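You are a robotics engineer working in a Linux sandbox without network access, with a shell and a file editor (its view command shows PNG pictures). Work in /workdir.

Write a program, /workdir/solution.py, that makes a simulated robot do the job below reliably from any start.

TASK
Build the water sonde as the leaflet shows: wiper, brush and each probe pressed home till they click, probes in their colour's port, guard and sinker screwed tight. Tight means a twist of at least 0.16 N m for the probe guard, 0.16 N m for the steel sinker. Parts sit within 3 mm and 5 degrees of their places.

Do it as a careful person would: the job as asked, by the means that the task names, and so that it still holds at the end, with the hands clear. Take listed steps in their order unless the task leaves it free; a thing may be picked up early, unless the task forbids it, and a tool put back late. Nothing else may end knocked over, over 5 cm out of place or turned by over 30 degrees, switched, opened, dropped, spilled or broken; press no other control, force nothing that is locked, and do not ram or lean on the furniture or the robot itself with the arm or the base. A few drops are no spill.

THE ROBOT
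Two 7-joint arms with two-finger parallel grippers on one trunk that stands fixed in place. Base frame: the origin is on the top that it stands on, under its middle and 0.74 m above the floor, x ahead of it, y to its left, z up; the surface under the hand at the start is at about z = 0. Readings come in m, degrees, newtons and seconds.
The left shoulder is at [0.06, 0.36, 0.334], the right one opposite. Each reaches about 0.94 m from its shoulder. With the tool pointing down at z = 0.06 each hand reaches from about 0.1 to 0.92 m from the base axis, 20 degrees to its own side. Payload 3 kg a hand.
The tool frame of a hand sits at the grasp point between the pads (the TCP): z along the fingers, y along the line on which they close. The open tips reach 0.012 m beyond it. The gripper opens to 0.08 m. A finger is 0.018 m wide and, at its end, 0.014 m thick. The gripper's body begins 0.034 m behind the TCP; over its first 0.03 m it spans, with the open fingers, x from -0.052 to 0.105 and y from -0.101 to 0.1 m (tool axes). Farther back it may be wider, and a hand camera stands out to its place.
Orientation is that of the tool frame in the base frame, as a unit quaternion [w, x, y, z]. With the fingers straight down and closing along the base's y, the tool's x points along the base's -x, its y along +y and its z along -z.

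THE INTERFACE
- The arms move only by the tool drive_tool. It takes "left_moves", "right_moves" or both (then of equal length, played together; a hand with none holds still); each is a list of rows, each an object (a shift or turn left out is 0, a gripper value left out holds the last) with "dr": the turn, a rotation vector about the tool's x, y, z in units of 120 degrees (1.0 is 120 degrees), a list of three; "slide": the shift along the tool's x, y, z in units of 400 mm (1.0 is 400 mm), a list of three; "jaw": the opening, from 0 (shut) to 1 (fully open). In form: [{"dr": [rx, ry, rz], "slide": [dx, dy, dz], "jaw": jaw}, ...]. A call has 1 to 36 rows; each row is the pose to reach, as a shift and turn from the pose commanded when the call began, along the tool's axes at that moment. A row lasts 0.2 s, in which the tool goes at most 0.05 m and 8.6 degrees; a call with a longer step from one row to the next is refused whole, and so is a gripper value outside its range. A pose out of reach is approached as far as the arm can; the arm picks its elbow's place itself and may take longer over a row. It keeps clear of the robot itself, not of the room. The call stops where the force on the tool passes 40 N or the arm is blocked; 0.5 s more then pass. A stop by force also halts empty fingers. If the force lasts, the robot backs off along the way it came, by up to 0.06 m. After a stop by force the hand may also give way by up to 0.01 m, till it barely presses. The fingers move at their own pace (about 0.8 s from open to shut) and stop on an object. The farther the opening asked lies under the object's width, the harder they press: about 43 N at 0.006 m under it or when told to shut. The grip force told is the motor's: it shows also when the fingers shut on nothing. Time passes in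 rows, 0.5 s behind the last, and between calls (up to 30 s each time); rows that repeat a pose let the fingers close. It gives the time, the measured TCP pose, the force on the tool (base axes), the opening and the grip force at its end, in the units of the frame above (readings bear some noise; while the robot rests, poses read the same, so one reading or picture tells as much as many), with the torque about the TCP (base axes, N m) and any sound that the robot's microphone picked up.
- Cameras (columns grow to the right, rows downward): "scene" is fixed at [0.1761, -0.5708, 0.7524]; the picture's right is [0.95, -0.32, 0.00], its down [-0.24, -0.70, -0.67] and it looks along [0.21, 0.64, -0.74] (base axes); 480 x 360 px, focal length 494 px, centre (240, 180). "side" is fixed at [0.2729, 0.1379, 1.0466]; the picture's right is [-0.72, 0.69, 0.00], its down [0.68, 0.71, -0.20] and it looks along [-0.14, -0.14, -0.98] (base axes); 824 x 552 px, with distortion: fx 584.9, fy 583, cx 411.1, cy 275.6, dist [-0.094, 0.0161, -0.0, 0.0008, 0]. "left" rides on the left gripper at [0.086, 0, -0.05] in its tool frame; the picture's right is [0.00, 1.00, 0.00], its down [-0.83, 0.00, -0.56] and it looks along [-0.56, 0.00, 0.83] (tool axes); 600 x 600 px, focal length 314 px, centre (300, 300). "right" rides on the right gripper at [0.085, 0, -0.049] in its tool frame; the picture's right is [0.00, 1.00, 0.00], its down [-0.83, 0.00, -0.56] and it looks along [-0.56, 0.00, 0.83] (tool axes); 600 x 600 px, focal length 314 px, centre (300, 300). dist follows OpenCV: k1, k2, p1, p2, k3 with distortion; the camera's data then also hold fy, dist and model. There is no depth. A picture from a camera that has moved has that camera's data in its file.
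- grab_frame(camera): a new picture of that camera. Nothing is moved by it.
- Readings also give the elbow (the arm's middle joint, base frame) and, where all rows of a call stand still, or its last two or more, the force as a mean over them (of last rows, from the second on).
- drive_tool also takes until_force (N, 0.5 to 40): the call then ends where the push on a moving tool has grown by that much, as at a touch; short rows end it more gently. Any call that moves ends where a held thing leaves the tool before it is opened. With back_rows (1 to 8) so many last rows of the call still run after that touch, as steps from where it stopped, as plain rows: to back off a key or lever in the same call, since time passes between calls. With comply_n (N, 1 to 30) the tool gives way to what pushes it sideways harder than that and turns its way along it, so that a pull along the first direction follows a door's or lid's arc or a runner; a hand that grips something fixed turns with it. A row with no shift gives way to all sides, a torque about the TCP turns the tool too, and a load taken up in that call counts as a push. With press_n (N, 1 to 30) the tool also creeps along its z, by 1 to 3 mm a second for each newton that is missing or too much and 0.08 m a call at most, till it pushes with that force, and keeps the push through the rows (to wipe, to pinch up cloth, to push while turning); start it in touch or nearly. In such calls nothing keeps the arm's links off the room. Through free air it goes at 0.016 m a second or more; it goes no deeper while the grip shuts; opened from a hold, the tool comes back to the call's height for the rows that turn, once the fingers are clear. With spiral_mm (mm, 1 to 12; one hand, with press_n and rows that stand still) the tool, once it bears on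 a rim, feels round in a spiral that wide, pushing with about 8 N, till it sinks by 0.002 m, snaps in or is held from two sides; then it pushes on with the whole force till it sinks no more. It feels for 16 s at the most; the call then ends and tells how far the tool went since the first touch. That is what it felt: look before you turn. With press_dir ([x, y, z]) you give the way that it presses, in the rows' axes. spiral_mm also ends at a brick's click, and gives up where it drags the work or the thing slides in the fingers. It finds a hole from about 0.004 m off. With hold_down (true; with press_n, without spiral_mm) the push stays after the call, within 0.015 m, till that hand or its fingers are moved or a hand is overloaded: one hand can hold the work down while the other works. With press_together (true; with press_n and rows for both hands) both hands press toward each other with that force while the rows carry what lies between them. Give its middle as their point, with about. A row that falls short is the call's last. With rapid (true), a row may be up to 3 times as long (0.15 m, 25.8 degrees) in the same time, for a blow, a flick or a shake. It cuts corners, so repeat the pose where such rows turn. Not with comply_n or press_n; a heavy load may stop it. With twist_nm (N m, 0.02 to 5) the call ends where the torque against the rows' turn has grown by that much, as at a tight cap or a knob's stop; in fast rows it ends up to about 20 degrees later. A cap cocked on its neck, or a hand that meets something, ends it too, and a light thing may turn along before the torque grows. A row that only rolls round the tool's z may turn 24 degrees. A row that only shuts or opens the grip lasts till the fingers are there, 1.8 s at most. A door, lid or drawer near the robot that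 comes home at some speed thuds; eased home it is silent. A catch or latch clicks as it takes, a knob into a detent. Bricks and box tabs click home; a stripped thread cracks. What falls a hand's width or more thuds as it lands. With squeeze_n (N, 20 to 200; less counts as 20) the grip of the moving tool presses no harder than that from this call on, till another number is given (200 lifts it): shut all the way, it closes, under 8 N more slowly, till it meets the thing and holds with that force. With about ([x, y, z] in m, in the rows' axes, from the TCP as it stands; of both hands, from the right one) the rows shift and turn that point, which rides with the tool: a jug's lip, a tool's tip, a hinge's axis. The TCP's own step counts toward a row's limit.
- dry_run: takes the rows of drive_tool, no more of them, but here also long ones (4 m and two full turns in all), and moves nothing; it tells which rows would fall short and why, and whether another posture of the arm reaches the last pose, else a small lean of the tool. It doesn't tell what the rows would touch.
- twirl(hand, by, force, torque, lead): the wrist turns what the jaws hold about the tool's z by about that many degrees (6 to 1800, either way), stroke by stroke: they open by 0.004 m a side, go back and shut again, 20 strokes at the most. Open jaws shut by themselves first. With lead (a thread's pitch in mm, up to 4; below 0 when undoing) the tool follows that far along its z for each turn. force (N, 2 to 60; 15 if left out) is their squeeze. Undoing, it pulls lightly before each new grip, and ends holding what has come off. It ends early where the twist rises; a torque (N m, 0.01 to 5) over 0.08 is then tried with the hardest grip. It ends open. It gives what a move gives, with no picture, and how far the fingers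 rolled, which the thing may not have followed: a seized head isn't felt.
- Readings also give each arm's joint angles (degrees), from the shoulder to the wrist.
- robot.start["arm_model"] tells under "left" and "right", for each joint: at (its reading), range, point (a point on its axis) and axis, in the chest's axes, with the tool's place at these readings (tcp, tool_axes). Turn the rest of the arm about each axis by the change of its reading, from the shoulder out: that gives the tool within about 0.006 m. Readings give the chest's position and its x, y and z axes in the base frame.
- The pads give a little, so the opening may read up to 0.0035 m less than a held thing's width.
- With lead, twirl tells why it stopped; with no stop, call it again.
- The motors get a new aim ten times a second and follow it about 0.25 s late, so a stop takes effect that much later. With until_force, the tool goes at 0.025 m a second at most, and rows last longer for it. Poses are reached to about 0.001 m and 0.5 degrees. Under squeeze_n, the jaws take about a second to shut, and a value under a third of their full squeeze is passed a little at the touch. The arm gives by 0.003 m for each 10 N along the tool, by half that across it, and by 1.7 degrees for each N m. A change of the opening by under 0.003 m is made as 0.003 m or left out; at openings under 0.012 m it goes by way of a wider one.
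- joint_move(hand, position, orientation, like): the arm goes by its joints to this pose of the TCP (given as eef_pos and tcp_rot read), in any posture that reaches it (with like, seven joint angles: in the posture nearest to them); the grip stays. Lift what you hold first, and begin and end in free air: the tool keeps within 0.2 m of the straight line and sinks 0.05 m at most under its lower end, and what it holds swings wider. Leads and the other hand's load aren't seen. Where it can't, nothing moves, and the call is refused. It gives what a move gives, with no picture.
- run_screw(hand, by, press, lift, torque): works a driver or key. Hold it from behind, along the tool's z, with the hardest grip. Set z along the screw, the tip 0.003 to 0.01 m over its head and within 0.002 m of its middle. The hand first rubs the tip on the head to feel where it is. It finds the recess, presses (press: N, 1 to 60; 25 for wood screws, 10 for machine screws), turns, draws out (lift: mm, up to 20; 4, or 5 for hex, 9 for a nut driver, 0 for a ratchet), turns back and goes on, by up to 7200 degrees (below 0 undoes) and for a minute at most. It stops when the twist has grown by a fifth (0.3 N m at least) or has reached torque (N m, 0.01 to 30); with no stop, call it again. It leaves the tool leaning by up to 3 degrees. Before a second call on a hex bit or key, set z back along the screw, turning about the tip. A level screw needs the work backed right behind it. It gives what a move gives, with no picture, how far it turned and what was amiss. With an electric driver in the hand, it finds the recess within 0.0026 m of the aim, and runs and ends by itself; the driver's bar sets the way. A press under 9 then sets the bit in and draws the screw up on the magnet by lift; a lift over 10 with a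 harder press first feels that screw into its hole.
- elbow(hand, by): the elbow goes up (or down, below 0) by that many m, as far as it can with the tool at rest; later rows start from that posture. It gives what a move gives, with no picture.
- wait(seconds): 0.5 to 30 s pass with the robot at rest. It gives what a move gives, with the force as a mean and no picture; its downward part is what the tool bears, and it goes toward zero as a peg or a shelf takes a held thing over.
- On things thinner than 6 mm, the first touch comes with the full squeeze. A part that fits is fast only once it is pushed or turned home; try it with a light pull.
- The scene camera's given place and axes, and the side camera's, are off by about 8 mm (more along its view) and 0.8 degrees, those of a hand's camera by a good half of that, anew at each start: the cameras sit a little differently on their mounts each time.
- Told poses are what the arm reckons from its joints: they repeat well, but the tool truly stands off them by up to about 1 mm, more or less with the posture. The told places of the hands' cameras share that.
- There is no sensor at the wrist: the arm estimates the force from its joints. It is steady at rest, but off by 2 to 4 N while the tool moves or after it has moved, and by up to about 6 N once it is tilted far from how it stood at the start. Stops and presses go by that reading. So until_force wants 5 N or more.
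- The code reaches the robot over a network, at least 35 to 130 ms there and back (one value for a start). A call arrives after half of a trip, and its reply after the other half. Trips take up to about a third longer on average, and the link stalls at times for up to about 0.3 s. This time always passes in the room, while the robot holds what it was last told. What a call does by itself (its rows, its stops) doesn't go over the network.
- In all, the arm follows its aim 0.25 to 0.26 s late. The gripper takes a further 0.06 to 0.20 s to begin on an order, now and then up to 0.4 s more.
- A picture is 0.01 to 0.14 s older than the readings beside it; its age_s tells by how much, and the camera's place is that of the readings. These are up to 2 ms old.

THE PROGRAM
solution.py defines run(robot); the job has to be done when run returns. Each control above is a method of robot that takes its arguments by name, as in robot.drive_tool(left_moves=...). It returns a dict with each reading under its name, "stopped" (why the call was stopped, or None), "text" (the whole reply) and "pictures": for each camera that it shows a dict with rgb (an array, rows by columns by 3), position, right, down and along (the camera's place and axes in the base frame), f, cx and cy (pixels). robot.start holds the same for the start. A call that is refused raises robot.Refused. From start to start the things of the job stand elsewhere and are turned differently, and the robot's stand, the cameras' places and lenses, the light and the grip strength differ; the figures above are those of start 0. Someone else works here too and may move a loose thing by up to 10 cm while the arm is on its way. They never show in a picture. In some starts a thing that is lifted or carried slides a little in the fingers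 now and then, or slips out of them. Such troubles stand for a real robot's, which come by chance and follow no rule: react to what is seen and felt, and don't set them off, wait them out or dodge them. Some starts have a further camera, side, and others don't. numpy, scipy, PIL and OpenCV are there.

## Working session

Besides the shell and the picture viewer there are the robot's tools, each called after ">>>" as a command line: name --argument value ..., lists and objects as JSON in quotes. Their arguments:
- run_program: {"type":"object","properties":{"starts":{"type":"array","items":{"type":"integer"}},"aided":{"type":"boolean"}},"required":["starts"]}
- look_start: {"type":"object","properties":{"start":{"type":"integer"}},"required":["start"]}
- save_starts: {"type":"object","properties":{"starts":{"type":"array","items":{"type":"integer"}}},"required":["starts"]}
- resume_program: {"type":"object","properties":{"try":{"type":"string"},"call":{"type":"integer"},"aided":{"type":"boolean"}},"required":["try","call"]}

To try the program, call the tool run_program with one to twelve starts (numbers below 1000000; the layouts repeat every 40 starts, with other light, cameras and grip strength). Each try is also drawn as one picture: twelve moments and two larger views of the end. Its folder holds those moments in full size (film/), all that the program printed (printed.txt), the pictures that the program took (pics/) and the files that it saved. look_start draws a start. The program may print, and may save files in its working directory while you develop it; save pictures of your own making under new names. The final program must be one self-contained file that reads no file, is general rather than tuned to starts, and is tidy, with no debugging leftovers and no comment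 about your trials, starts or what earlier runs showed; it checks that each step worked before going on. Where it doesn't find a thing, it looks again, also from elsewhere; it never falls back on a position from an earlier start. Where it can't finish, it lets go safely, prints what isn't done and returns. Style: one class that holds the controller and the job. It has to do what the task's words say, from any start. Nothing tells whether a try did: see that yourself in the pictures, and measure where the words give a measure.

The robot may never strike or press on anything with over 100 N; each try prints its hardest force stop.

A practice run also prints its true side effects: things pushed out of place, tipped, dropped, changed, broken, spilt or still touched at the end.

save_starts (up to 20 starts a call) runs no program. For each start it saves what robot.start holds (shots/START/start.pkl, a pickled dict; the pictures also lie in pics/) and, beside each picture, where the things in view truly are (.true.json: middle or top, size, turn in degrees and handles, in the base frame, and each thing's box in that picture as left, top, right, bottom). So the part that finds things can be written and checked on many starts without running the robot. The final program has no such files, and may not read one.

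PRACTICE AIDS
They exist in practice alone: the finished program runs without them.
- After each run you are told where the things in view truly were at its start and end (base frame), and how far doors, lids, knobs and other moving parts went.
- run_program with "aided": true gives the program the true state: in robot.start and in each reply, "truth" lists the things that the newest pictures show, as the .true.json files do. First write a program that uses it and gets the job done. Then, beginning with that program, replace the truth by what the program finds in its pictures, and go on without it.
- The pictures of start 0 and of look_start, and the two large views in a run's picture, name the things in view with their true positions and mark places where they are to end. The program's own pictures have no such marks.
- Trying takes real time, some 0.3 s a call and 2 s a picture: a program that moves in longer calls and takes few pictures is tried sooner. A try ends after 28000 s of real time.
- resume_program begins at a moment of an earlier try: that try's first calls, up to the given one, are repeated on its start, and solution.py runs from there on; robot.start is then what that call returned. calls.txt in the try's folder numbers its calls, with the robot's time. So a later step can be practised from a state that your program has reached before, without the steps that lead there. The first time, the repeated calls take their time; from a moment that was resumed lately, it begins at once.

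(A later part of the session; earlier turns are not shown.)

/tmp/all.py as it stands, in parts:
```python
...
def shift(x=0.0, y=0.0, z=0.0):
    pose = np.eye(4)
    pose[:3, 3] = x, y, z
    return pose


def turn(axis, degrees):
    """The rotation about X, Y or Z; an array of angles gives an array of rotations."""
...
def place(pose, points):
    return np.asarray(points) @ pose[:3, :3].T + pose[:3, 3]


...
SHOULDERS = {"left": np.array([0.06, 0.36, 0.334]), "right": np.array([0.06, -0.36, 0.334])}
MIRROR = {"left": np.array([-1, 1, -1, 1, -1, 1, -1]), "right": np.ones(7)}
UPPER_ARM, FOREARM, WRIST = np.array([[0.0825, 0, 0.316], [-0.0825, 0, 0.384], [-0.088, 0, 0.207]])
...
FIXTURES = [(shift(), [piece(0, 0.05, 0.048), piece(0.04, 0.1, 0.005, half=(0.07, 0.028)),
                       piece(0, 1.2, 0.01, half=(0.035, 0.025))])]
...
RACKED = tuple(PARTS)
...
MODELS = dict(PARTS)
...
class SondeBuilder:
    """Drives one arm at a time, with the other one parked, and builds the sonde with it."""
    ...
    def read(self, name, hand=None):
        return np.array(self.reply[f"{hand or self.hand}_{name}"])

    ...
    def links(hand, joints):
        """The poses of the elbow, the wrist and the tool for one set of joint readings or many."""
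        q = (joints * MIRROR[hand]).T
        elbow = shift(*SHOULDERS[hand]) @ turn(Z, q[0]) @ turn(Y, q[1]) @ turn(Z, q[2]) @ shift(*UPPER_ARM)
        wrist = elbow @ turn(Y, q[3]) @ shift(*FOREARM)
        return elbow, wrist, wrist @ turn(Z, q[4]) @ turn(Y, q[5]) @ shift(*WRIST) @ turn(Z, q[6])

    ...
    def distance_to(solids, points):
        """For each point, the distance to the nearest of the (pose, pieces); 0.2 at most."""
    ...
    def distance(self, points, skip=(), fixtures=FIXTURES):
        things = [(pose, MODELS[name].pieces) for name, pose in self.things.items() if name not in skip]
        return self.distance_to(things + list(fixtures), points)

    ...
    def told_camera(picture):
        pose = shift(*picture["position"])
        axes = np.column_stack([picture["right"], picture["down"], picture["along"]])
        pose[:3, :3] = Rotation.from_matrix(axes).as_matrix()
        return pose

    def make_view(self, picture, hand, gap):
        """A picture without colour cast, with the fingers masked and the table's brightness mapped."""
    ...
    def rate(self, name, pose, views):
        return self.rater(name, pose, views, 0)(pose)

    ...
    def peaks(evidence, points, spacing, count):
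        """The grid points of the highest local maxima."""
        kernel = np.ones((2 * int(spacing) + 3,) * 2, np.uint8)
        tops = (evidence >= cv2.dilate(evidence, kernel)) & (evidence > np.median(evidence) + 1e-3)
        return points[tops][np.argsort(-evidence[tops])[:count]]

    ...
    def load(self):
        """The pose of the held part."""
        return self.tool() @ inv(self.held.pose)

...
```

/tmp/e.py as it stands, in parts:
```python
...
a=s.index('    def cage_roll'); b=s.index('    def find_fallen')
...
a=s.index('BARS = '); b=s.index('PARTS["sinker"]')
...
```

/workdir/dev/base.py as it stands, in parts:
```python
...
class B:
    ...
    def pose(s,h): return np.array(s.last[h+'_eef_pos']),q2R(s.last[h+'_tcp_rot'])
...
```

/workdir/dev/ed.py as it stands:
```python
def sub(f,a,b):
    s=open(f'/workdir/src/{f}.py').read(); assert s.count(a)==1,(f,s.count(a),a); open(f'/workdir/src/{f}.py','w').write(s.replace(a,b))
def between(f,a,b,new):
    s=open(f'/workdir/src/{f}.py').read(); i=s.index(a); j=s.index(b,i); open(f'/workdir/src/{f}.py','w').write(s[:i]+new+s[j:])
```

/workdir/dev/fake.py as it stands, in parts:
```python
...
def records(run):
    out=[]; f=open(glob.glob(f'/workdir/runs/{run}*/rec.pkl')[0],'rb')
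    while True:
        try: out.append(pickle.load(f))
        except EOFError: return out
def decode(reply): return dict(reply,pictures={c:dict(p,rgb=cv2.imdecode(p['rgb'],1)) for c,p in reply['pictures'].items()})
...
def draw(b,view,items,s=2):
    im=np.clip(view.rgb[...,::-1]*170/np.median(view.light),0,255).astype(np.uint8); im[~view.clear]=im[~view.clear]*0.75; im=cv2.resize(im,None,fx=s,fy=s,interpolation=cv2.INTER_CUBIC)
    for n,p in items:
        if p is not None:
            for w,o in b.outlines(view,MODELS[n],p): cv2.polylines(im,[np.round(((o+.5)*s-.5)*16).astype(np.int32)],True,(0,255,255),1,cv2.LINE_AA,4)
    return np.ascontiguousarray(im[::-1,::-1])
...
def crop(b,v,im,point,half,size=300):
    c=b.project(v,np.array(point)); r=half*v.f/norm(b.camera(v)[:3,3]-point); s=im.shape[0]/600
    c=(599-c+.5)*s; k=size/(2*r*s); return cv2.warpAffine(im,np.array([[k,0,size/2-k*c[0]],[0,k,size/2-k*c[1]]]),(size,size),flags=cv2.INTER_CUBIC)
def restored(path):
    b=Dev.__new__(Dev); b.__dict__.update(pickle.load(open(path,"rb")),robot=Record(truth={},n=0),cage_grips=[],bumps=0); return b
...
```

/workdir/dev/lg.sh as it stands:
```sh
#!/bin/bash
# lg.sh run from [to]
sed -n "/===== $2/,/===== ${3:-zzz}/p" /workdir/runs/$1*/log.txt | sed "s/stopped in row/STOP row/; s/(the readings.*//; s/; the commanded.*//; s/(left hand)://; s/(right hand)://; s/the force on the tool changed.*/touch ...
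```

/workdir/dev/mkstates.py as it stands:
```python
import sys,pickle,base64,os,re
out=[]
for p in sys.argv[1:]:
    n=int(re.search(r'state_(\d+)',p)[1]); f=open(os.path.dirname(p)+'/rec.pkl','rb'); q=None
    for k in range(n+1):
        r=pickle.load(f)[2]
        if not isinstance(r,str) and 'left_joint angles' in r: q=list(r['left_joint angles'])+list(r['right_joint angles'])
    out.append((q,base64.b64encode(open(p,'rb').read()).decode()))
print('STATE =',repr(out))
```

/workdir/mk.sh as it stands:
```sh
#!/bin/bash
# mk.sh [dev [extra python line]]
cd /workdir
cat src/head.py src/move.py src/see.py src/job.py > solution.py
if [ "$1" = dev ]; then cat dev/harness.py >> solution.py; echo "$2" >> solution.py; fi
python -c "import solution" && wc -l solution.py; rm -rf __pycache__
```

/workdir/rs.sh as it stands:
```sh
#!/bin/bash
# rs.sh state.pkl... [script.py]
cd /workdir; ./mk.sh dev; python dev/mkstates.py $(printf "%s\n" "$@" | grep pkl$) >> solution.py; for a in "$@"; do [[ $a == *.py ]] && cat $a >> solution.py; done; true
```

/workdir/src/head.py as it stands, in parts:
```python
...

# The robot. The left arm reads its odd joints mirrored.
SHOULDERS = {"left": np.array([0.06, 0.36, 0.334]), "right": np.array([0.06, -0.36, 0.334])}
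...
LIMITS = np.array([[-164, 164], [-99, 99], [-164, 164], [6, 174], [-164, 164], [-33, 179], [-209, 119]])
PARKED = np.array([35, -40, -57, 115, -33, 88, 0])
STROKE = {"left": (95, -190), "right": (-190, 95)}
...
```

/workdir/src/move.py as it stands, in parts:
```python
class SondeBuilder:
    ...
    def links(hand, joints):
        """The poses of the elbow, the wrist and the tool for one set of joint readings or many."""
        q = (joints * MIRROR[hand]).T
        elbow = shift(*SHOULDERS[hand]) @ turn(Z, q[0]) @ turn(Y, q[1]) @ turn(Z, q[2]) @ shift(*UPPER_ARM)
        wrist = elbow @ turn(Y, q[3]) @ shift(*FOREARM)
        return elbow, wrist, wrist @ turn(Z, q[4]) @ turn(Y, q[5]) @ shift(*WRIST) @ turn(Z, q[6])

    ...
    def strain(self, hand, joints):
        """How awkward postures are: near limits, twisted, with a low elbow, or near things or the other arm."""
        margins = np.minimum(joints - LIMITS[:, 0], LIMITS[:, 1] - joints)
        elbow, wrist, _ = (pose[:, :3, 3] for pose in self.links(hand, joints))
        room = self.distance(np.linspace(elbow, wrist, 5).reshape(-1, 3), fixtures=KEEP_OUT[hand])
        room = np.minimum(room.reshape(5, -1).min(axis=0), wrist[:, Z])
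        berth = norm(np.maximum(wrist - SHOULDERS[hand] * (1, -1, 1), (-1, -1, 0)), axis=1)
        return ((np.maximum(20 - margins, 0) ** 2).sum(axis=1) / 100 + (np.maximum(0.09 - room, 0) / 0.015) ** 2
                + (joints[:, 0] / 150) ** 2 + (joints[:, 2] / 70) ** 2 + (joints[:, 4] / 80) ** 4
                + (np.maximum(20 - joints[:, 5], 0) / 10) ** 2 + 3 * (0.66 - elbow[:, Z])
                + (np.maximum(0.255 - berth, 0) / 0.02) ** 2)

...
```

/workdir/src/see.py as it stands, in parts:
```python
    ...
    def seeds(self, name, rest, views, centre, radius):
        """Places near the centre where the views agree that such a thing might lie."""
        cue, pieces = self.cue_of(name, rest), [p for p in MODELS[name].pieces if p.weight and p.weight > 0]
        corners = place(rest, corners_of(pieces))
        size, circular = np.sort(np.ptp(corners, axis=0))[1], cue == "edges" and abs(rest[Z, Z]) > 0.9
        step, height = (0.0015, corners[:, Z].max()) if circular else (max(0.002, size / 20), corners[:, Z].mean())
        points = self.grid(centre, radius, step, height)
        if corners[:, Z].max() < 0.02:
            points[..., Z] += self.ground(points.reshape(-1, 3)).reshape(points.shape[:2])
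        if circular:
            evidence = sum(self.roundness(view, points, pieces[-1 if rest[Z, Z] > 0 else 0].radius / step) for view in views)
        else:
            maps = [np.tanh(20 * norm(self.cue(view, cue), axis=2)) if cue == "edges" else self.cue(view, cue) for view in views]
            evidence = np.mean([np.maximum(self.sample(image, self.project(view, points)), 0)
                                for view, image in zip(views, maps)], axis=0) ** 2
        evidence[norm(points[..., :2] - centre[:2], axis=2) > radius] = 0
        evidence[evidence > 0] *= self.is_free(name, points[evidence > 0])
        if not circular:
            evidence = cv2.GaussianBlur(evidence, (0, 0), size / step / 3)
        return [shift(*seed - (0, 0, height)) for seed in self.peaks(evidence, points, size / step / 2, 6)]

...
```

View /tmp/a.png

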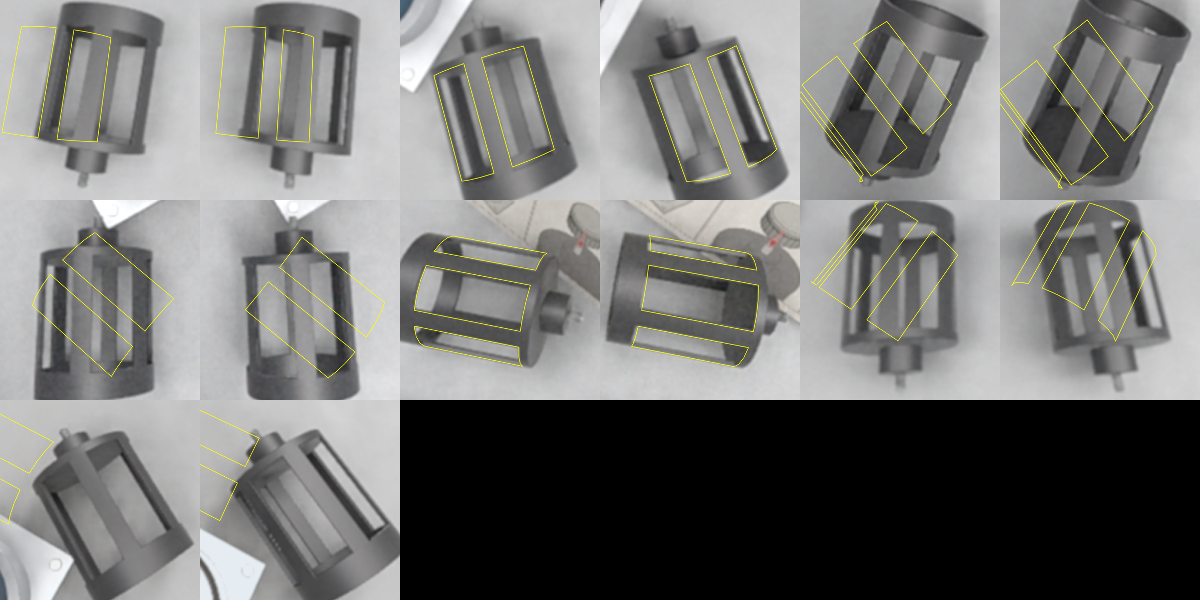

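```bash
cd /workdir && grep -E "leant on" runs/032_start110/log.txt | cut -c1-220 | head -3; cat > /tmp/a.py <<'EOF'
from fake import *
import fake,re; fake.LOG=open('/dev/null','w')
for run,st in (('034_start122',0),('032_start110',283)):
    b=restored(f'/workdir/runs/{run}/state_{st}.pkl'); rec=records(run)
    n=[i for i,r in enumerate(rec) if not isinstance(r[2],str) and 'leant on' in r[2].get('text','')][0]
    b.reply=rec[n][2]; b.hand=h='left' if 'left forearm' in b.reply['text'] else 'right'; q=b.read('joint angles'); e,w,t=b.links(h,q)
    l5=w@turn(Z,(q*MIRROR[h])[4]); print(run,n,h,'wrist',w[:3,3],'y',l5[:3,Y])
    for y in (-0.08,0,0.08):
        P=place(l5,[(0,y,z) for z in (0,-0.05,-0.1)])
        print(y,P[0],{k:round(b.distance_to([(p,MODELS[k].pieces)],P).min(),3) for k,p in b.things.items() if b.distance_to([(p,MODELS[k].pieces)],P).min()<0.13},b.distance_to(FIXTURES,P).min())
EOF
/tmp/py /tmp/a.py; python -c "import mujoco" 2>&1 | tail -1
```

```text
  #297 t481.7 l 11 {'until_force': 8} p[0.1870 -0.2829 0.0615] F[-0 -0 0] Tz0.18 g0.058 q[15 96 84 99 -90 76 -36] the left forearm leant on something, up to 28 N stopped in row 2 (left hand): the arm was blocked (forearm
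  #310 t503.2 l 6  p[0.1852 -0.2827 0.0679] F[-0 -1 0] Tz-0.03 g0.058 q[15 98 86 100 -92 77 -36] the left forearm leant on something, up to 85 N stopped in row 6 (left hand): the arm was blocked; the commanded pose is no
034_start122 20 left wrist [ 0.3922 -0.094   0.2629] y [0.9161 0.0397 0.3989]
-0.08 [ 0.3189 -0.0971  0.231 ] {'sonde': np.float64(0.126), 'wiper': np.float64(0.06), 'red probe': np.float64(0.076), 'yellow probe': np.float64(0.066), 'green probe': np.float64(0.065), 'blue probe': np.float64(0.083), 'purple probe': np.float64(0.075), 'brush': np.float64(0.053)} 0.2
0 [ 0.3922 -0.094   0.2629] {'yellow probe': np.float64(0.122), 'green probe': np.float64(0.121), 'brush': np.float64(0.125)} 0.2
0.08 [ 0.4655 -0.0908  0.2948] {} 0.2
032_start110 297 left wrist [ 0.2577 -0.1807  0.2488] y [ 0.9071 -0.4028 -0.1225]
-0.08 [ 0.1851 -0.1485  0.2586] {'wiper': np.float64(0.122), 'red probe': np.float64(0.115), 'blue probe': np.float64(0.117), 'brush': np.float64(0.105), 'guard': np.float64(0.083)} 0.17074627363049183
0 [ 0.2577 -0.1807  0.2488] {'wiper': np.float64(0.119), 'red probe': np.float64(0.108), 'yellow probe': np.float64(0.113), 'blue probe': np.float64(0.129), 'brush': np.float64(0.093), 'guard': np.float64(0.077)} 0.19188785051402352
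0.08 [ 0.3303 -0.213   0.239 ] {'guard': np.float64(0.116)} 0.2
```

```bash
cd /workdir && cat > /tmp/a.py <<'EOF'
from fake import *
ims=[]
for s in (0,2,5,9,12,20):
    d=pickle.load(open(f'/workdir/shots/{s}/start.pkl','rb')); b=SondeBuilder(Record(start=d,Refused=Refused))
    if 'side' not in d['pictures']: continue
    p=d['pictures']['side']; im=np.ascontiguousarray(p['rgb'][...,::-1]); C=b.told_camera(p)
    def pr(P):
        l=place(inv(C),P); return cv2.projectPoints(l.reshape(-1,3),np.zeros(3),np.zeros(3),np.array([[p['f'],0,p['cx']],[0,p.get('fy',p['f']),p['cy']],[0,0,1.]]),np.array(p.get('dist',[0]*5),float))[0][:,0]
    for h in SHOULDERS:
        q=b.read('joint angles',h); e,w,t=b.links(h,q); l5=w@turn(Z,(q*MIRROR[h])[4])
        for y,c in ((-0.075,(0,0,255)),(0,(0,255,0)),(0.075,(255,0,0))):
            for u in pr(place(l5,[(0,y,z) for z in (0,-0.05,-0.1,-0.15,-0.2)])): cv2.circle(im,tuple(int(x) for x in np.clip(u,-5000,5000)),4,c,-1)
    ims.append(cv2.resize(im,(600,400)))
cv2.imwrite('/tmp/a.png',np.hstack(ims[:2]))
EOF
/tmp/py /tmp/a.py
```

```text
(no output)
```

View /tmp/a.png

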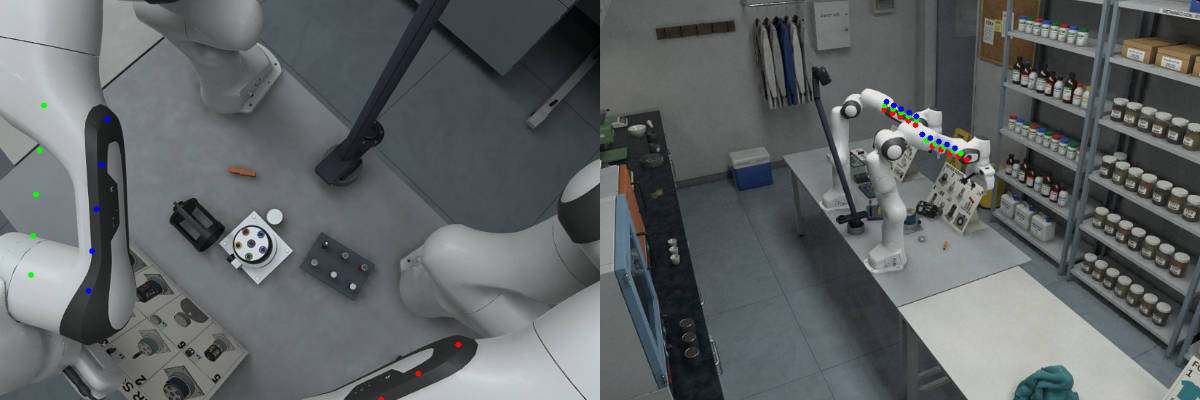

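```bash
cd /workdir && cat > /tmp/e.py <<'EOF'
from ed import *
def rep(f,a,b):
    p=f'/workdir/src/{f}.py'; s=open(p).read(); assert s.count(a)==1,(f,a,s.count(a)); open(p,'w').write(s.replace(a,b))
rep('move','''        """The poses of the elbow, the wrist and the tool for one set of joint readings or many."""
        q = (joints * MIRROR[hand]).T
        elbow = shift(*SHOULDERS[hand]) @ turn(Z, q[0]) @ turn(Y, q[1]) @ turn(Z, q[2]) @ shift(*UPPER_ARM)
        wrist = elbow @ turn(Y, q[3]) @ shift(*FOREARM)
        return elbow, wrist, wrist @ turn(Z, q[4]) @ turn(Y, q[5]) @ shift(*WRIST) @ turn(Z, q[6])''',
'''        """The poses of the elbow, the wrist and the tool for one set of joint readings or many."""
        q = (joints * MIRROR[hand]).T
        elbow = shift(*SHOULDERS[hand]) @ turn(Z, q[0]) @ turn(Y, q[1]) @ turn(Z, q[2]) @ shift(*UPPER_ARM)
        wrist = elbow @ turn(Y, q[3]) @ shift(*FOREARM) @ turn(Z, q[4])
        return elbow, wrist, wrist @ turn(Y, q[5]) @ shift(*WRIST) @ turn(Z, q[6])''')
rep('move','''        elbow, wrist, _ = (pose[:, :3, 3] for pose in self.links(hand, joints))
''','''        elbow, wrist, _ = self.links(hand, joints)
        elbow, wrist, bulge = (pose[:, :3, 3] for pose in (elbow, wrist, wrist @ shift(y=BULGE[hand])))
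        gap = np.min([self.distance(wrist), self.distance(bulge), bulge[:, Z]], axis=0) - 0.052
''')
rep('move','''                + (np.maximum(0.255 - berth, 0) / 0.02) ** 2)''','''                + (np.maximum(0.255 - berth, 0) / 0.02) ** 2 + (np.maximum(0.025 - gap, 0) / 0.005) ** 2)''')
rep('head','''# The robot. The left arm reads its odd joints mirrored.''','''# The robot. The left arm is the mirror image of the right one; each forearm bulges to one side at the wrist.''')
rep('head','''PARKED = ''','''BULGE = {"left": -0.078, "right": 0.078}
PARKED = ''')
rep('see','''        return [shift(*seed - (0, 0, height)) for seed in self.peaks(evidence, points, size / step / 2, 6)]''',
'''        seeds = [*self.peaks(evidence, points, size / step / 2, 6), points[len(points) // 2, len(points) // 2]]
        return [shift(*seed - (0, 0, height)) for seed in seeds]''')
rep('see','''"""Places near the centre where the views agree that such a thing might lie."""''','''"""The centre, and places near it where the views agree that such a thing might lie."""''')
EOF
/tmp/py /tmp/e.py; cat >> dev/ed.py <<'EOF'
def rep(f,a,b):
    p=f'/workdir/src/{f}.py'; s=open(p).read(); assert s.count(a)==1,(f,a,s.count(a)); open(p,'w').write(s.replace(a,b))
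EOF
cat dev/t7.py; cat dev/sv.py; cp /tmp/pl.txt /tmp/pl0.txt; (timeout 560 /tmp/py pl.py $(seq 0 39) > /tmp/pl.txt 2>&1; diff <(sed 's/ [0-9]*s$//' /tmp/pl0.txt) <(sed 's/ [0-9]*s$//' /tmp/pl.txt))
```

```text
from fake import *
import fake; fake.DEBUG=True
rows=[]
for run in sys.argv[1].split(','):
  for d in drops(run):
    b,n=d.b,d.name; m=PARTS[n]; t0=time.time()
    if len(sys.argv)>2 and sys.argv[2] not in n: continue
    print(n,'moved',round(norm((d.c-d.last)[:2]),3))
    b.find(n,d.far,d.last,0.13,m.rests)
    find=b.find; b.find=lambda *a: SondeBuilder.find(b,*a); b.fit=lambda *a: SondeBuilder.fit(b,*a)
    r,p=b.find_fallen(n,d.near,d.c+[0.005,0.004,0])
    print('   ',round(r,2),b.err(n,p),round(time.time()-t0))
    rows.append(np.hstack([crop(d.b,v,draw(d.b,v,[(n,p)],3),d.c,0.09 if n=='guard' else 0.05,160) for v in (d.near+d.far)[:3]]))
rows+=[rows[0]*0]*(-len(rows)%3); k=len(rows)//3
cv2.imwrite('/tmp/a.png',np.hstack([np.vstack(rows[i*k:i*k+k]) for i in range(3)]))
from fake import *
import fake,os,re
# offline check of the survey's perception on recorded tries
for d in sorted(sum((glob.glob(f'/workdir/runs/{a}*') for a in sys.argv[1:]),[])):
    S=sorted(glob.glob(d+'/state_*.pkl'),key=lambda p:int(re.findall(r'\d+',p)[-1]))
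    if not S: continue
    N=int(re.findall(r'\d+',S[0])[-1]); b=restored(S[0]); run=d.split('/')[-1]; rec=records(run); fake.LOG=open('/dev/null','w'); V=[]
    for n,(name,kw,r) in enumerate(rec[:N+1]):
        if isinstance(r,str): continue
        for t in r.get('truth') or []: b.robot.truth[t['name']]=t
        if name=='grab_frame' and kw['camera'] in b.seats:
            v=b.make_view(decode(r)['pictures'][kw['camera']],kw['camera'],0.08); v.n=n
            if v.tool[2,3]>0.4: V.append(v)
    b.things={'sonde':b.things['sonde']}; b.lost=set(PARTS); b.rests={n:[m.rests[DELIVERED.get(n,0)]] for n,m in PARTS.items()}; c=b.things['sonde'][:3,3]
    b.find_leaflet(V); b.find_rack(V,c,WORKSPACE)
    for n in DELIVERED: b.recognise(n,V,c,WORKSPACE)
    e=lambda n: norm(b.middle(n)-b.robot.truth[TRUE[n]]['centre'])*1e3 if n in b.things and TRUE[n] in b.robot.truth else -1
    print(run,b.lost or '',' '.join(f"{n[:2]}{e(n):.1f}" for n in PARTS),flush=True)
1c1
< 0       l:5 l45:5S>l:2 l12:8
---
> 0       l:5 l45:5S>l:2 l12:10
5,7c5,7
< 4       l:5 l35~:8S>l:1 l:3
< 5       rw:6 l80:11S>l:1 l:2
< 6       l:6 r45~:9S>l:2 l:7
---
> 4       l:5 l35~:8S>l:3 l:3
> 5       rw:6 l80:11S>l:3 l:2
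> 6       r-12:6 r45~:9S>l:2 r:10
9c9
< 8       l:5 lx92:5L>r35:6S>l:2 l:4
---
> 8       l:5 lx92:6L>r35:6S>l:2 l:4
12c12
< 11       rw:7 r67:8S>r:1 r:2
---
> 11       lw:8 r67:9S>r:1 r:2
14c14
< 13       r:6 lx92:5L>l35:4S>l:1 l12:6
---
> 13       r:6 lx92:5L>l35:4S>l:1 r-12:8
16,21c16,21
< 15       r:5 r55~:8S>l:2 l:2
< 16       r:5 r35:4S>l:2 l:3
< 17       r:5 l80:10S>l:1 l:3
< 18       rw:6 l80:9S>l:1 l:2
< 19       rw12:6 lx-92:6L>r35:5S>l:2 l:2
< 20       l:5 r80:9S>r:2 r-25:5
---
> 15       r:5 r45~:8S>r:1 r:3
> 16       l:6 r35:4S>l:2 l:3
> 17       r:5 l80:10S>l:3 l:3
> 18       lw:7 l80:9S>l:3 l:2
> 19       rw12:6 lx92:7L>r35:5S>l:2 l:2
> 20       l:5 r80:9S>r:2 l25:6
23,24c23,24
< 22       rx12:14S>r:4 r35:5S>l:2 l:3
< 23       lw:6 rx45:10S>r:1 r-12:3
---
> 22       rx12:14S>rw:6 r35:5S>l:2 l:3
> 23       rw:6 rx45:10S>r:1 r-12:3
29,30c29,30
< 28       r:5 l45:6S>l:1 l:2
< 29       rx:9S>rw12:6 lx92:7L>r35:5S>r:2 l:3
---
> 28       r:5 l45:6S>l:1 l:3
> 29       rx:10S>rw12:6 lx92:7L>r35:5S>r:2 l:4
32c32
< 31       rw:6 l80:5L>r35:5S>l:2 l:2
---
> 31       rw:6 l80:5L>r35:5S>l:2 l:3
36,37c36,37
< 35       r:5 lx92:5L>r35:4S>r:2 r:3
< 36       lw:6 r35:4S>l:2 l:3
---
> 35       r:5 lx92:7L>r35:4S>r:2 r:3
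> 36       lw:7 r35:4S>l:2 l:3
39,40c39,40
< 38       l:7 lx-35:8S>l:2 l12:3
< 39       r:5 r35:4S>l:2 l:3
---
> 38       l:7 lx-35:8S>l:4 l12:3
> 39       l:6 r35:4S>l:2 l:3
```

```bash
cd /workdir && ./rs.sh runs/033_start129/state_157.pkl runs/032_start110/state_283.pkl runs/032_start106/state_72.pkl; timeout 500 /tmp/py sv.py 033
```

```text
1443 solution.py
033_start112  wi0.8 re0.7 ye1.3 gr1.0 bl1.2 pu0.8 br2.1 gu1.7 si1.4
033_start113  wi1.4 re1.6 ye0.5 gr1.2 bl0.9 pu2.1 br1.2 gu1.5 si1.0
033_start114  wi1.9 re1.0 ye0.9 gr0.7 bl2.3 pu1.7 br0.5 gu1.2 si0.9
033_start115  wi0.2 re0.9 ye0.3 gr0.9 bl1.0 pu1.0 br1.7 gu1.2 si1.8
033_start116  wi1.2 re0.7 ye0.5 gr0.5 bl0.4 pu1.8 br0.6 gu1.2 si1.5
033_start117  wi1.6 re0.7 ye1.4 gr0.7 bl1.2 pu1.7 br1.4 gu1.7 si2.6
033_start118  wi1.4 re0.8 ye1.5 gr1.2 bl0.9 pu1.2 br0.5 gu1.5 si0.7
033_start119  wi1.3 re1.1 ye0.8 gr0.3 bl1.9 pu3.9 br0.5 gu1.1 si2.4
033_start122  wi2.3 re2.2 ye1.2 gr1.5 bl1.7 pu1.9 br1.1 gu2.4 si1.1
033_start127  wi0.4 re1.0 ye0.3 gr0.9 bl0.2 pu0.6 br0.3 gu1.3 si0.3
033_start129  wi1.4 re1.4 ye1.4 gr1.6 bl1.5 pu1.2 br1.5 gu1.7 si2.2
033_start134  wi1.7 re1.2 ye2.1 gr1.4 bl1.7 pu1.6 br1.9 gu9.4 si2.0
```

>>> resume_program --try "032_start110" --call 283 --aided true

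```text
start 110: the program ran to its end; ended at 612 s after 83 calls; force stops 0; side effects: none; picture: runs/035_start110/film.png
truly, at the start (base frame, m): wiper motor middle [0.19, 0.165, 0.052], turned -113.0 degrees; acidity probe middle [0.256, 0.191, 0.047], turned -113.0 degrees; conductivity probe middle [0.229, 0.257, 0.047], turned -113.0 degrees; oxygen probe middle [0.236, 0.145, 0.047], turned -113.0 degrees; turbidity probe middle [0.209, 0.211, 0.047], turned -113.0 degrees; nitrate probe middle [0.275, 0.238, 0.047], turned -113.0 degrees; wiper brush middle [0.302, -0.155, 0.008], turned 18.0 degrees; probe guard middle [0.405, 0.152, 0.043], turned 68.0 degrees; steel sinker middle [0.182, -0.283, 0.011], turned -18.0 degrees; leaflet middle [0.612, 0.012, 0.133], turned -89.0 degrees; bleed knob middle [0.39, 0.46, 0.01], turned -90.0 degrees; vacuum gauge middle [0.4, 0.55, 0.017], turned -90.0 degrees; extraction cartridge middle [0.295, 0.441, 0.047], turned -90.0 degrees; extraction cartridge middle [0.295, 0.487, 0.047], turned -90.0 degrees; extraction cartridge middle [0.295, 0.533, 0.047], turned -90.0 degrees
truly, at the end (base frame, m): wiper motor middle [0.29, 0.0, 0.135], turned -93.0 degrees; acidity probe middle [0.261, 0.0, 0.13], turned -161.0 degrees; conductivity probe middle [0.281, -0.028, 0.13], turned -145.0 degrees; oxygen probe middle [0.313, -0.017, 0.13], turned 170.0 degrees; turbidity probe middle [0.313, 0.017, 0.13], turned 136.0 degrees; nitrate probe middle [0.281, 0.028, 0.13], turned -5.0 degrees; wiper brush middle [0.29, 0.0, 0.176], turned 90.0 degrees; probe guard middle [0.29, 0.0, 0.161], turned -20.0 degrees; steel sinker middle [0.29, 0.0, 0.225], turned -79.0 degrees
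Trouble with the sinker: a pose is out of reach
The sonde is built.
time 612.4
```

>>> resume_program --try "032_start106" --call 72 --aided true

```text
start 106: the program ran to its end; ended at 166 s after 44 calls; force stops 0; side effects: none; picture: runs/036_start106/film.png
truly, at the start (base frame, m): wiper motor middle [0.184, 0.095, 0.052], turned -84.0 degrees; acidity probe middle [0.229, 0.149, 0.047], turned -84.0 degrees; conductivity probe middle [0.175, 0.194, 0.047], turned -84.0 degrees; oxygen probe middle [0.234, 0.1, 0.047], turned -84.0 degrees; turbidity probe middle [0.18, 0.145, 0.047], turned -84.0 degrees; nitrate probe middle [0.224, 0.199, 0.047], turned -84.0 degrees; wiper brush middle [0.453, 0.176, 0.008], turned 37.0 degrees; probe guard middle [0.188, -0.019, 0.043], turned -1.0 degrees; steel sinker middle [0.196, -0.226, 0.011], turned 65.0 degrees; leaflet middle [0.515, -0.112, 0.133], turned -94.0 degrees; extraction cartridge middle [0.295, 0.441, 0.047], turned -90.0 degrees; bleed knob middle [0.39, 0.46, 0.01], turned -90.0 degrees; extraction cartridge middle [0.295, 0.487, 0.047], turned -90.0 degrees; flow valve middle [0.245, 0.441, 0.025], turned -90.0 degrees; extraction cartridge middle [0.295, 0.533, 0.047], turned -90.0 degrees
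truly, at the end (base frame, m): wiper motor middle [0.29, 0.0, 0.135], turned -137.0 degrees; acidity probe middle [0.229, 0.149, 0.047], turned -84.0 degrees; conductivity probe middle [0.063, 0.232, 0.007], turned -36.0 degrees; oxygen probe middle [0.234, 0.1, 0.047], turned -84.0 degrees; turbidity probe middle [0.179, 0.144, 0.047], turned -84.0 degrees; nitrate probe middle [0.224, 0.199, 0.047], turned -84.0 degrees; wiper brush middle [0.453, 0.176, 0.008], turned 37.0 degrees; probe guard middle [0.188, -0.019, 0.043], turned -1.0 degrees; steel sinker middle [0.196, -0.226, 0.011], turned 65.0 degrees; leaflet middle [0.604, 0.74, 0.133], turned -90.0 degrees; probe block middle [0.204, 0.147, 0.011], turned -84.0 degrees
Trouble with the red probe: it slipped out of the fingers
Trouble with the red probe: a pose is out of reach
Trouble with the red probe: there is no way to take it
Trouble with the red probe: there is no way to take it
Trouble with the red probe: there is no way to take it
Trouble with the red probe: there is no way to take it
Trouble with the red probe: there is no way to take it
Trouble with the red probe: there is no way to take it
Trouble with the red probe: there is no way to take it
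Trouble with the red probe: there is no way to take it
Stopped (red probe: there is no way to take it). Not built in: red probe, yellow probe, green probe, blue probe, purple probe, brush, guard, sinker
time 166.3
```

```bash
cd /workdir && W=210 dev/lg.sh 035 sinker | head -24; W=190 dev/lg.sh 036 red | grep -vE "^held|^find" | sed -n 8,42p
```

```text
===== sinker after call 0
  #2 t465.7 l 19  p[0.2203 -0.2658 0.3297] F[0 0 1] Tz0.00 g0.08 q[43 28 41 86 -18 82 8]
  #5 t467.5 l 5  p[0.2647 -0.2323 0.3297] F[-0 -0 -0] Tz0.08 g0.08 q[35 21 42 96 -15 73 1]
find sinker [3, 6] r0.68 err[1.2 0.3 0.0] yaw 0.0 true -18.0 tilt 0
note sinker [ 0.1832 -0.2827  0.    ] err[1.2 0.3 0.0] yaw 0.0 true -18.0 tilt 0
plan sinker 0 left tilt 12 w 0.042 cost 4.9 3.3s
  #7 dry left hand would fall short: row 26 (row 26: the arm would meet the robots body; short by 0.046 m and 0.0 degrees; no clear posture reaches the last pose from here; it does with the tool turned by [-14.
  #8 t473.0 l 5  p[0.2471 -0.0832 0.4499] F[1 -1 -0] Tz0.09 g0.08 q[25 -16 37 114 8 83 -20]
  #9 t475.4 l JM  p[0.2229 -0.1221 0.4496] F[-1 -1 0] Tz0.17 g0.08 q[45 -12 20 114 17 76 -89]
  #11 t479.0 l 13  p[0.1848 -0.2822 0.0654] F[0 -1 1] Tz0.17 g0.058 q[55 42 24 105 -7 33 -72]
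hover sinker #12 r0.28 d [ 0.  -0.4  0. ] err[1.2 -0.1 0.0] yaw 0.0 true -18.0 tilt 0
  #13 t480.4 l 5 {uf: 8} p[0.1838 -0.2826 0.0611] F[-0 -1 1] Tz0.22 g0.058 q[55 42 24 105 -7 32 -72] left hand out of reach, approached as far as the arm can: row 3 (row 3: the arm would meet the robots body; s
RECOVER sinker
  #14 t482.1 l 3  p[0.1839 -0.2830 0.0826] F[0 -1 1] Tz0.24 g0.058 q[87 38 -10 104 29 38 -94] left hand out of reach, approached as far as the arm can: row 1 (row 1: the arm would meet the other arm; short by 0
  #15 dry left hand would fall short: row 2, 3, 4, 5, 6, 7, 8, 9, 10, 11, 12, 13, 14, 15, 16, 17, 18, 19 (row 2: the arm would meet the other arm; short by 0.01 m and 3.0 degrees; another posture of the arm rea
  #16 t485.1 l 11  p[0.2212 -0.1220 0.4514] F[0 0 -0] Tz0.13 g0.058 q[84 -12 -15 114 9 75 -83]
  #17 t487.5 l JM  p[0.2459 -0.0843 0.4496] F[0 -0 -0] Tz0.07 g0.058 q[70 -9 -2 110 -2 87 -11]
  #19 t490.4 l 9  p[0.2198 -0.2657 0.3301] F[1 0 0] Tz0.01 g0.08 q[73 23 4 86 -2 80 -2]
  #22 t492.2 l 5  p[0.2657 -0.2317 0.3300] F[0 -0 -1] Tz0.04 g0.08 q[69 16 2 97 -1 71 -7]
find sinker [20, 23] r0.69 err[1.3 0.0 0.0] yaw 0.0 true -18.0 tilt 0
note sinker [ 0.1833 -0.283   0.    ] err[1.3 0.0 0.0] yaw 0.0 true -18.0 tilt 0
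  #25 t498.9 l 12  p[0.2083 -0.2611 0.1361] F[0 -2 -0] Tz0.10 g0.08 q[65 30 12 107 -9 43 -58]
find sinker [26] r0.49 err[1.3 0.7 0.0] yaw 0.0 true -18.0 tilt 0
find sinker [26] r0.27 err[-2.6 -2.7 9.8] yaw 35.6 true -18.0 tilt 0
  #7 t115.6 r 2  p[0.1735 0.1929 0.1162] F[0 -1 -2] Tz-0.09 g0.0138 q[67 22 11 124 -7 34 -51]
  #9 t116.8 r 16  p[0.1736 0.1936 0.1255] F[0 -2 -2] Tz-0.16 g0.0 q[67 21 11 124 -7 35 -51] STOP row 1  the held thing left the tool
RECOVER red probe
note red probe [0.1733 0.1941 0.0696] err[88.3 -22.0 99.6] yaw -0.0 true 144.0 tilt 90
  #10 t117.9 r 1  p[0.1735 0.1934 0.1249] F[0 -2 -2] Tz-0.12 g0.0221 q[67 21 11 124 -7 35 -51]
  #11 t119.1 r 3  p[0.1729 0.1931 0.2262] F[1 -0 -2] Tz-0.20 g0.0221 q[65 10 14 122 -3 48 -54]
  #13 t122.5 r 11  p[0.2613 0.1759 0.3299] F[-1 -1 -2] Tz-0.01 g0.0798 q[63 10 7 104 -3 76 -7]
  #16 t124.3 r 5  p[0.2206 0.2122 0.3294] F[1 -1 -0] Tz0.05 g0.0798 q[66 18 10 93 -4 84 -2]
note red probe [0.1548 0.1544 0.01  ] err[91.8 -77.6 40.0] yaw 0.0 true -36.0 tilt 90
note yellow probe [0.195  0.1624 0.01  ] err[-39.0 62.4 0.0] yaw 0.0 true -84.0 tilt 0
note blue probe [0.2277 0.1478 0.01  ] err[-1.3 -1.2 0.0] yaw 0.0 true -84.0 tilt 0
note purple probe [0.2229 0.1982 0.01  ] err[-1.1 -0.8 0.0] yaw 0.0 true -84.0 tilt 0
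note red probe [0.0835 0.2591 0.0069] err[-1.2 -2.9 -0.1] yaw -125.9 true -36.0 tilt 90
  #19 t129.7 r 15  p[0.1564 0.1943 0.2325] F[-0 -1 -1] Tz-0.05 g0.0798 q[60 10 21 122 -5 48 -76]
hover red probe #20 r0.86 d [0.9 1.6 0. ] err[-0.4 -1.2 -0.1] yaw -126.0 true -36.0 tilt 90
note red probe [0.0843 0.2607 0.0069] err[-0.4 -1.2 -0.1] yaw -126.0 true -36.0 tilt 90
plan red probe 0 None 0.3s
plan red probe 10 left tilt -80 w 0.014 cost 17.0 0.6s
  #21 t134.3 r 7  p[0.2520 0.1132 0.4501] F[-1 -1 -1] Tz-0.04 g0.0798 q[57 -10 10 112 2 77 -94]
  #22 t137.2 r JM  p[0.4124 -0.6772 0.4669] F[0 -1 -2] Tz-0.13 g0.0798 q[32 -38 -56 116 -31 86 -2]
  #23 t137.9 l 1  p[0.4131 0.6773 0.4495] F[-1 1 3] Tz0.03 g0.08 q[32 -38 -57 118 -31 84 -2]
  #24 t141.4 l JM  p[0.2647 0.0260 0.4500] F[-0 -2 -0] Tz-0.08 g0.08 q[52 -28 9 129 -5 83 114]
  #25 dry left hand would fall short: row 16, 17, 18, 19, 20, 21, 22, 23, 24, 25, 26 (row 16: the arm would meet the robots body; short by 0.031 m and 3.0 degrees; no clear posture reaches t
  #26 dry left hand would fall short: row 16, 17, 18, 19, 20, 21, 22, 23, 24, 25, 26 (row 16: the arm would meet the robots body; short by 0.031 m and 3.0 degrees; no clear posture reaches t
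RECOVER red probe
  #28 t146.6 l 22  p[0.2201 0.0283 0.3298] F[-1 -2 -0] Tz0.02 g0.08 q[74 -13 -4 131 -10 90 -16]
  #29 t147.3 l 1  p[0.2200 0.0283 0.3297] F[-0 -1 0] Tz0.02 g0.08 q[74 -13 -4 131 -10 91 -16]
  #32 t148.7 l 3  p[0.2198 0.0323 0.3303] F[-0 -2 -0] Tz0.04 g0.08 q[74 -14 -4 132 -10 90 -16]
note red probe [0.1515 0.1557 0.01  ] err[88.5 -76.3 40.0] yaw 0.0 true -36.0 tilt 90
note yellow probe [0.1914 0.1625 0.01  ] err[-42.6 62.5 0.0] yaw 0.0 true -84.0 tilt 0
note green probe [0.1789 0.1458 0.01  ] err[-0.1 1.8 0.0] yaw 0.0 true -84.0 tilt 0
note blue probe [0.2295 0.1504 0.01  ] err[0.5 1.4 0.0] yaw 0.0 true -84.0 tilt 0
note purple probe [0.2243 0.2007 0.01  ] err[0.3 1.7 0.0] yaw 0.0 true -84.0 tilt 0
note red probe [0.0351 0.1943 0.0069] err[-6.0 -7.8 -0.1] yaw 53.8 true -36.0 tilt 90
  #34 t151.8 l 3  p[0.2486 0.0324 0.4500] F[-3 -2 1] Tz-0.14 g0.08 q[71 -15 -4 115 -12 107 -22]
```

View /workdir/runs/036_start106/film.png

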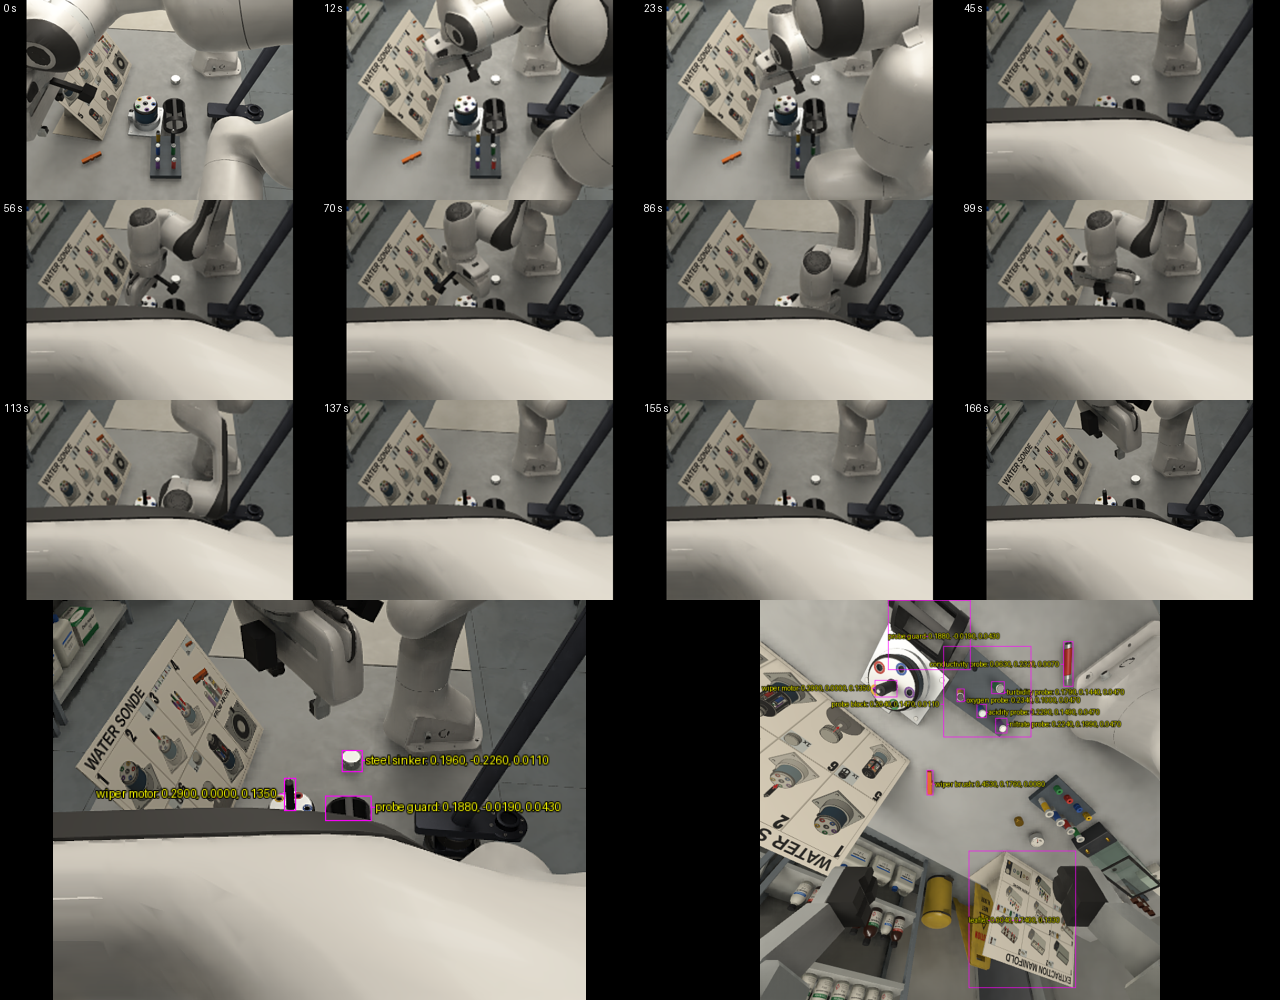

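```bash
cd /workdir && cat > /tmp/a.py <<'EOF'
from fake import *
import fake,re; fake.LOG=open('/dev/null','w')
b=restored('/workdir/runs/036_start106/state_0.pkl'); rec=records('036_start106'); b.hand='right'
V=[]
for n in (14,17):
    v=b.make_view(decode(rec[n][2])['pictures']['right'],'right',0.08); v.n=n; V.append(v)
for n in RACKED[1:]: print(n,[round(b.rate(n,b.things[n],[v]),2) for v in V])
print(b.things.keys())
ims=[crop(b,v,draw(b,v,[(n,b.things[n]) for n in RACKED[2:]],2),np.array([0.17,0.16,0.03]),0.16,500) for v in V]
cv2.imwrite('/tmp/a.png',np.hstack(ims))
EOF
/tmp/py /tmp/a.py
```

```text
red probe [np.float32(0.0), np.float32(0.0)]
yellow probe [np.float32(0.02), np.float32(0.57)]
green probe [np.float32(0.52), np.float32(0.0)]
blue probe [np.float32(0.56), np.float32(-0.02)]
purple probe [np.float32(0.67), np.float32(0.48)]
dict_keys(['sonde', 'leaflet', 'easel', 'red probe', 'yellow probe', 'green probe', 'blue probe', 'purple probe', 'rack', 'guard', 'brush', 'sinker', 'wiper'])
```

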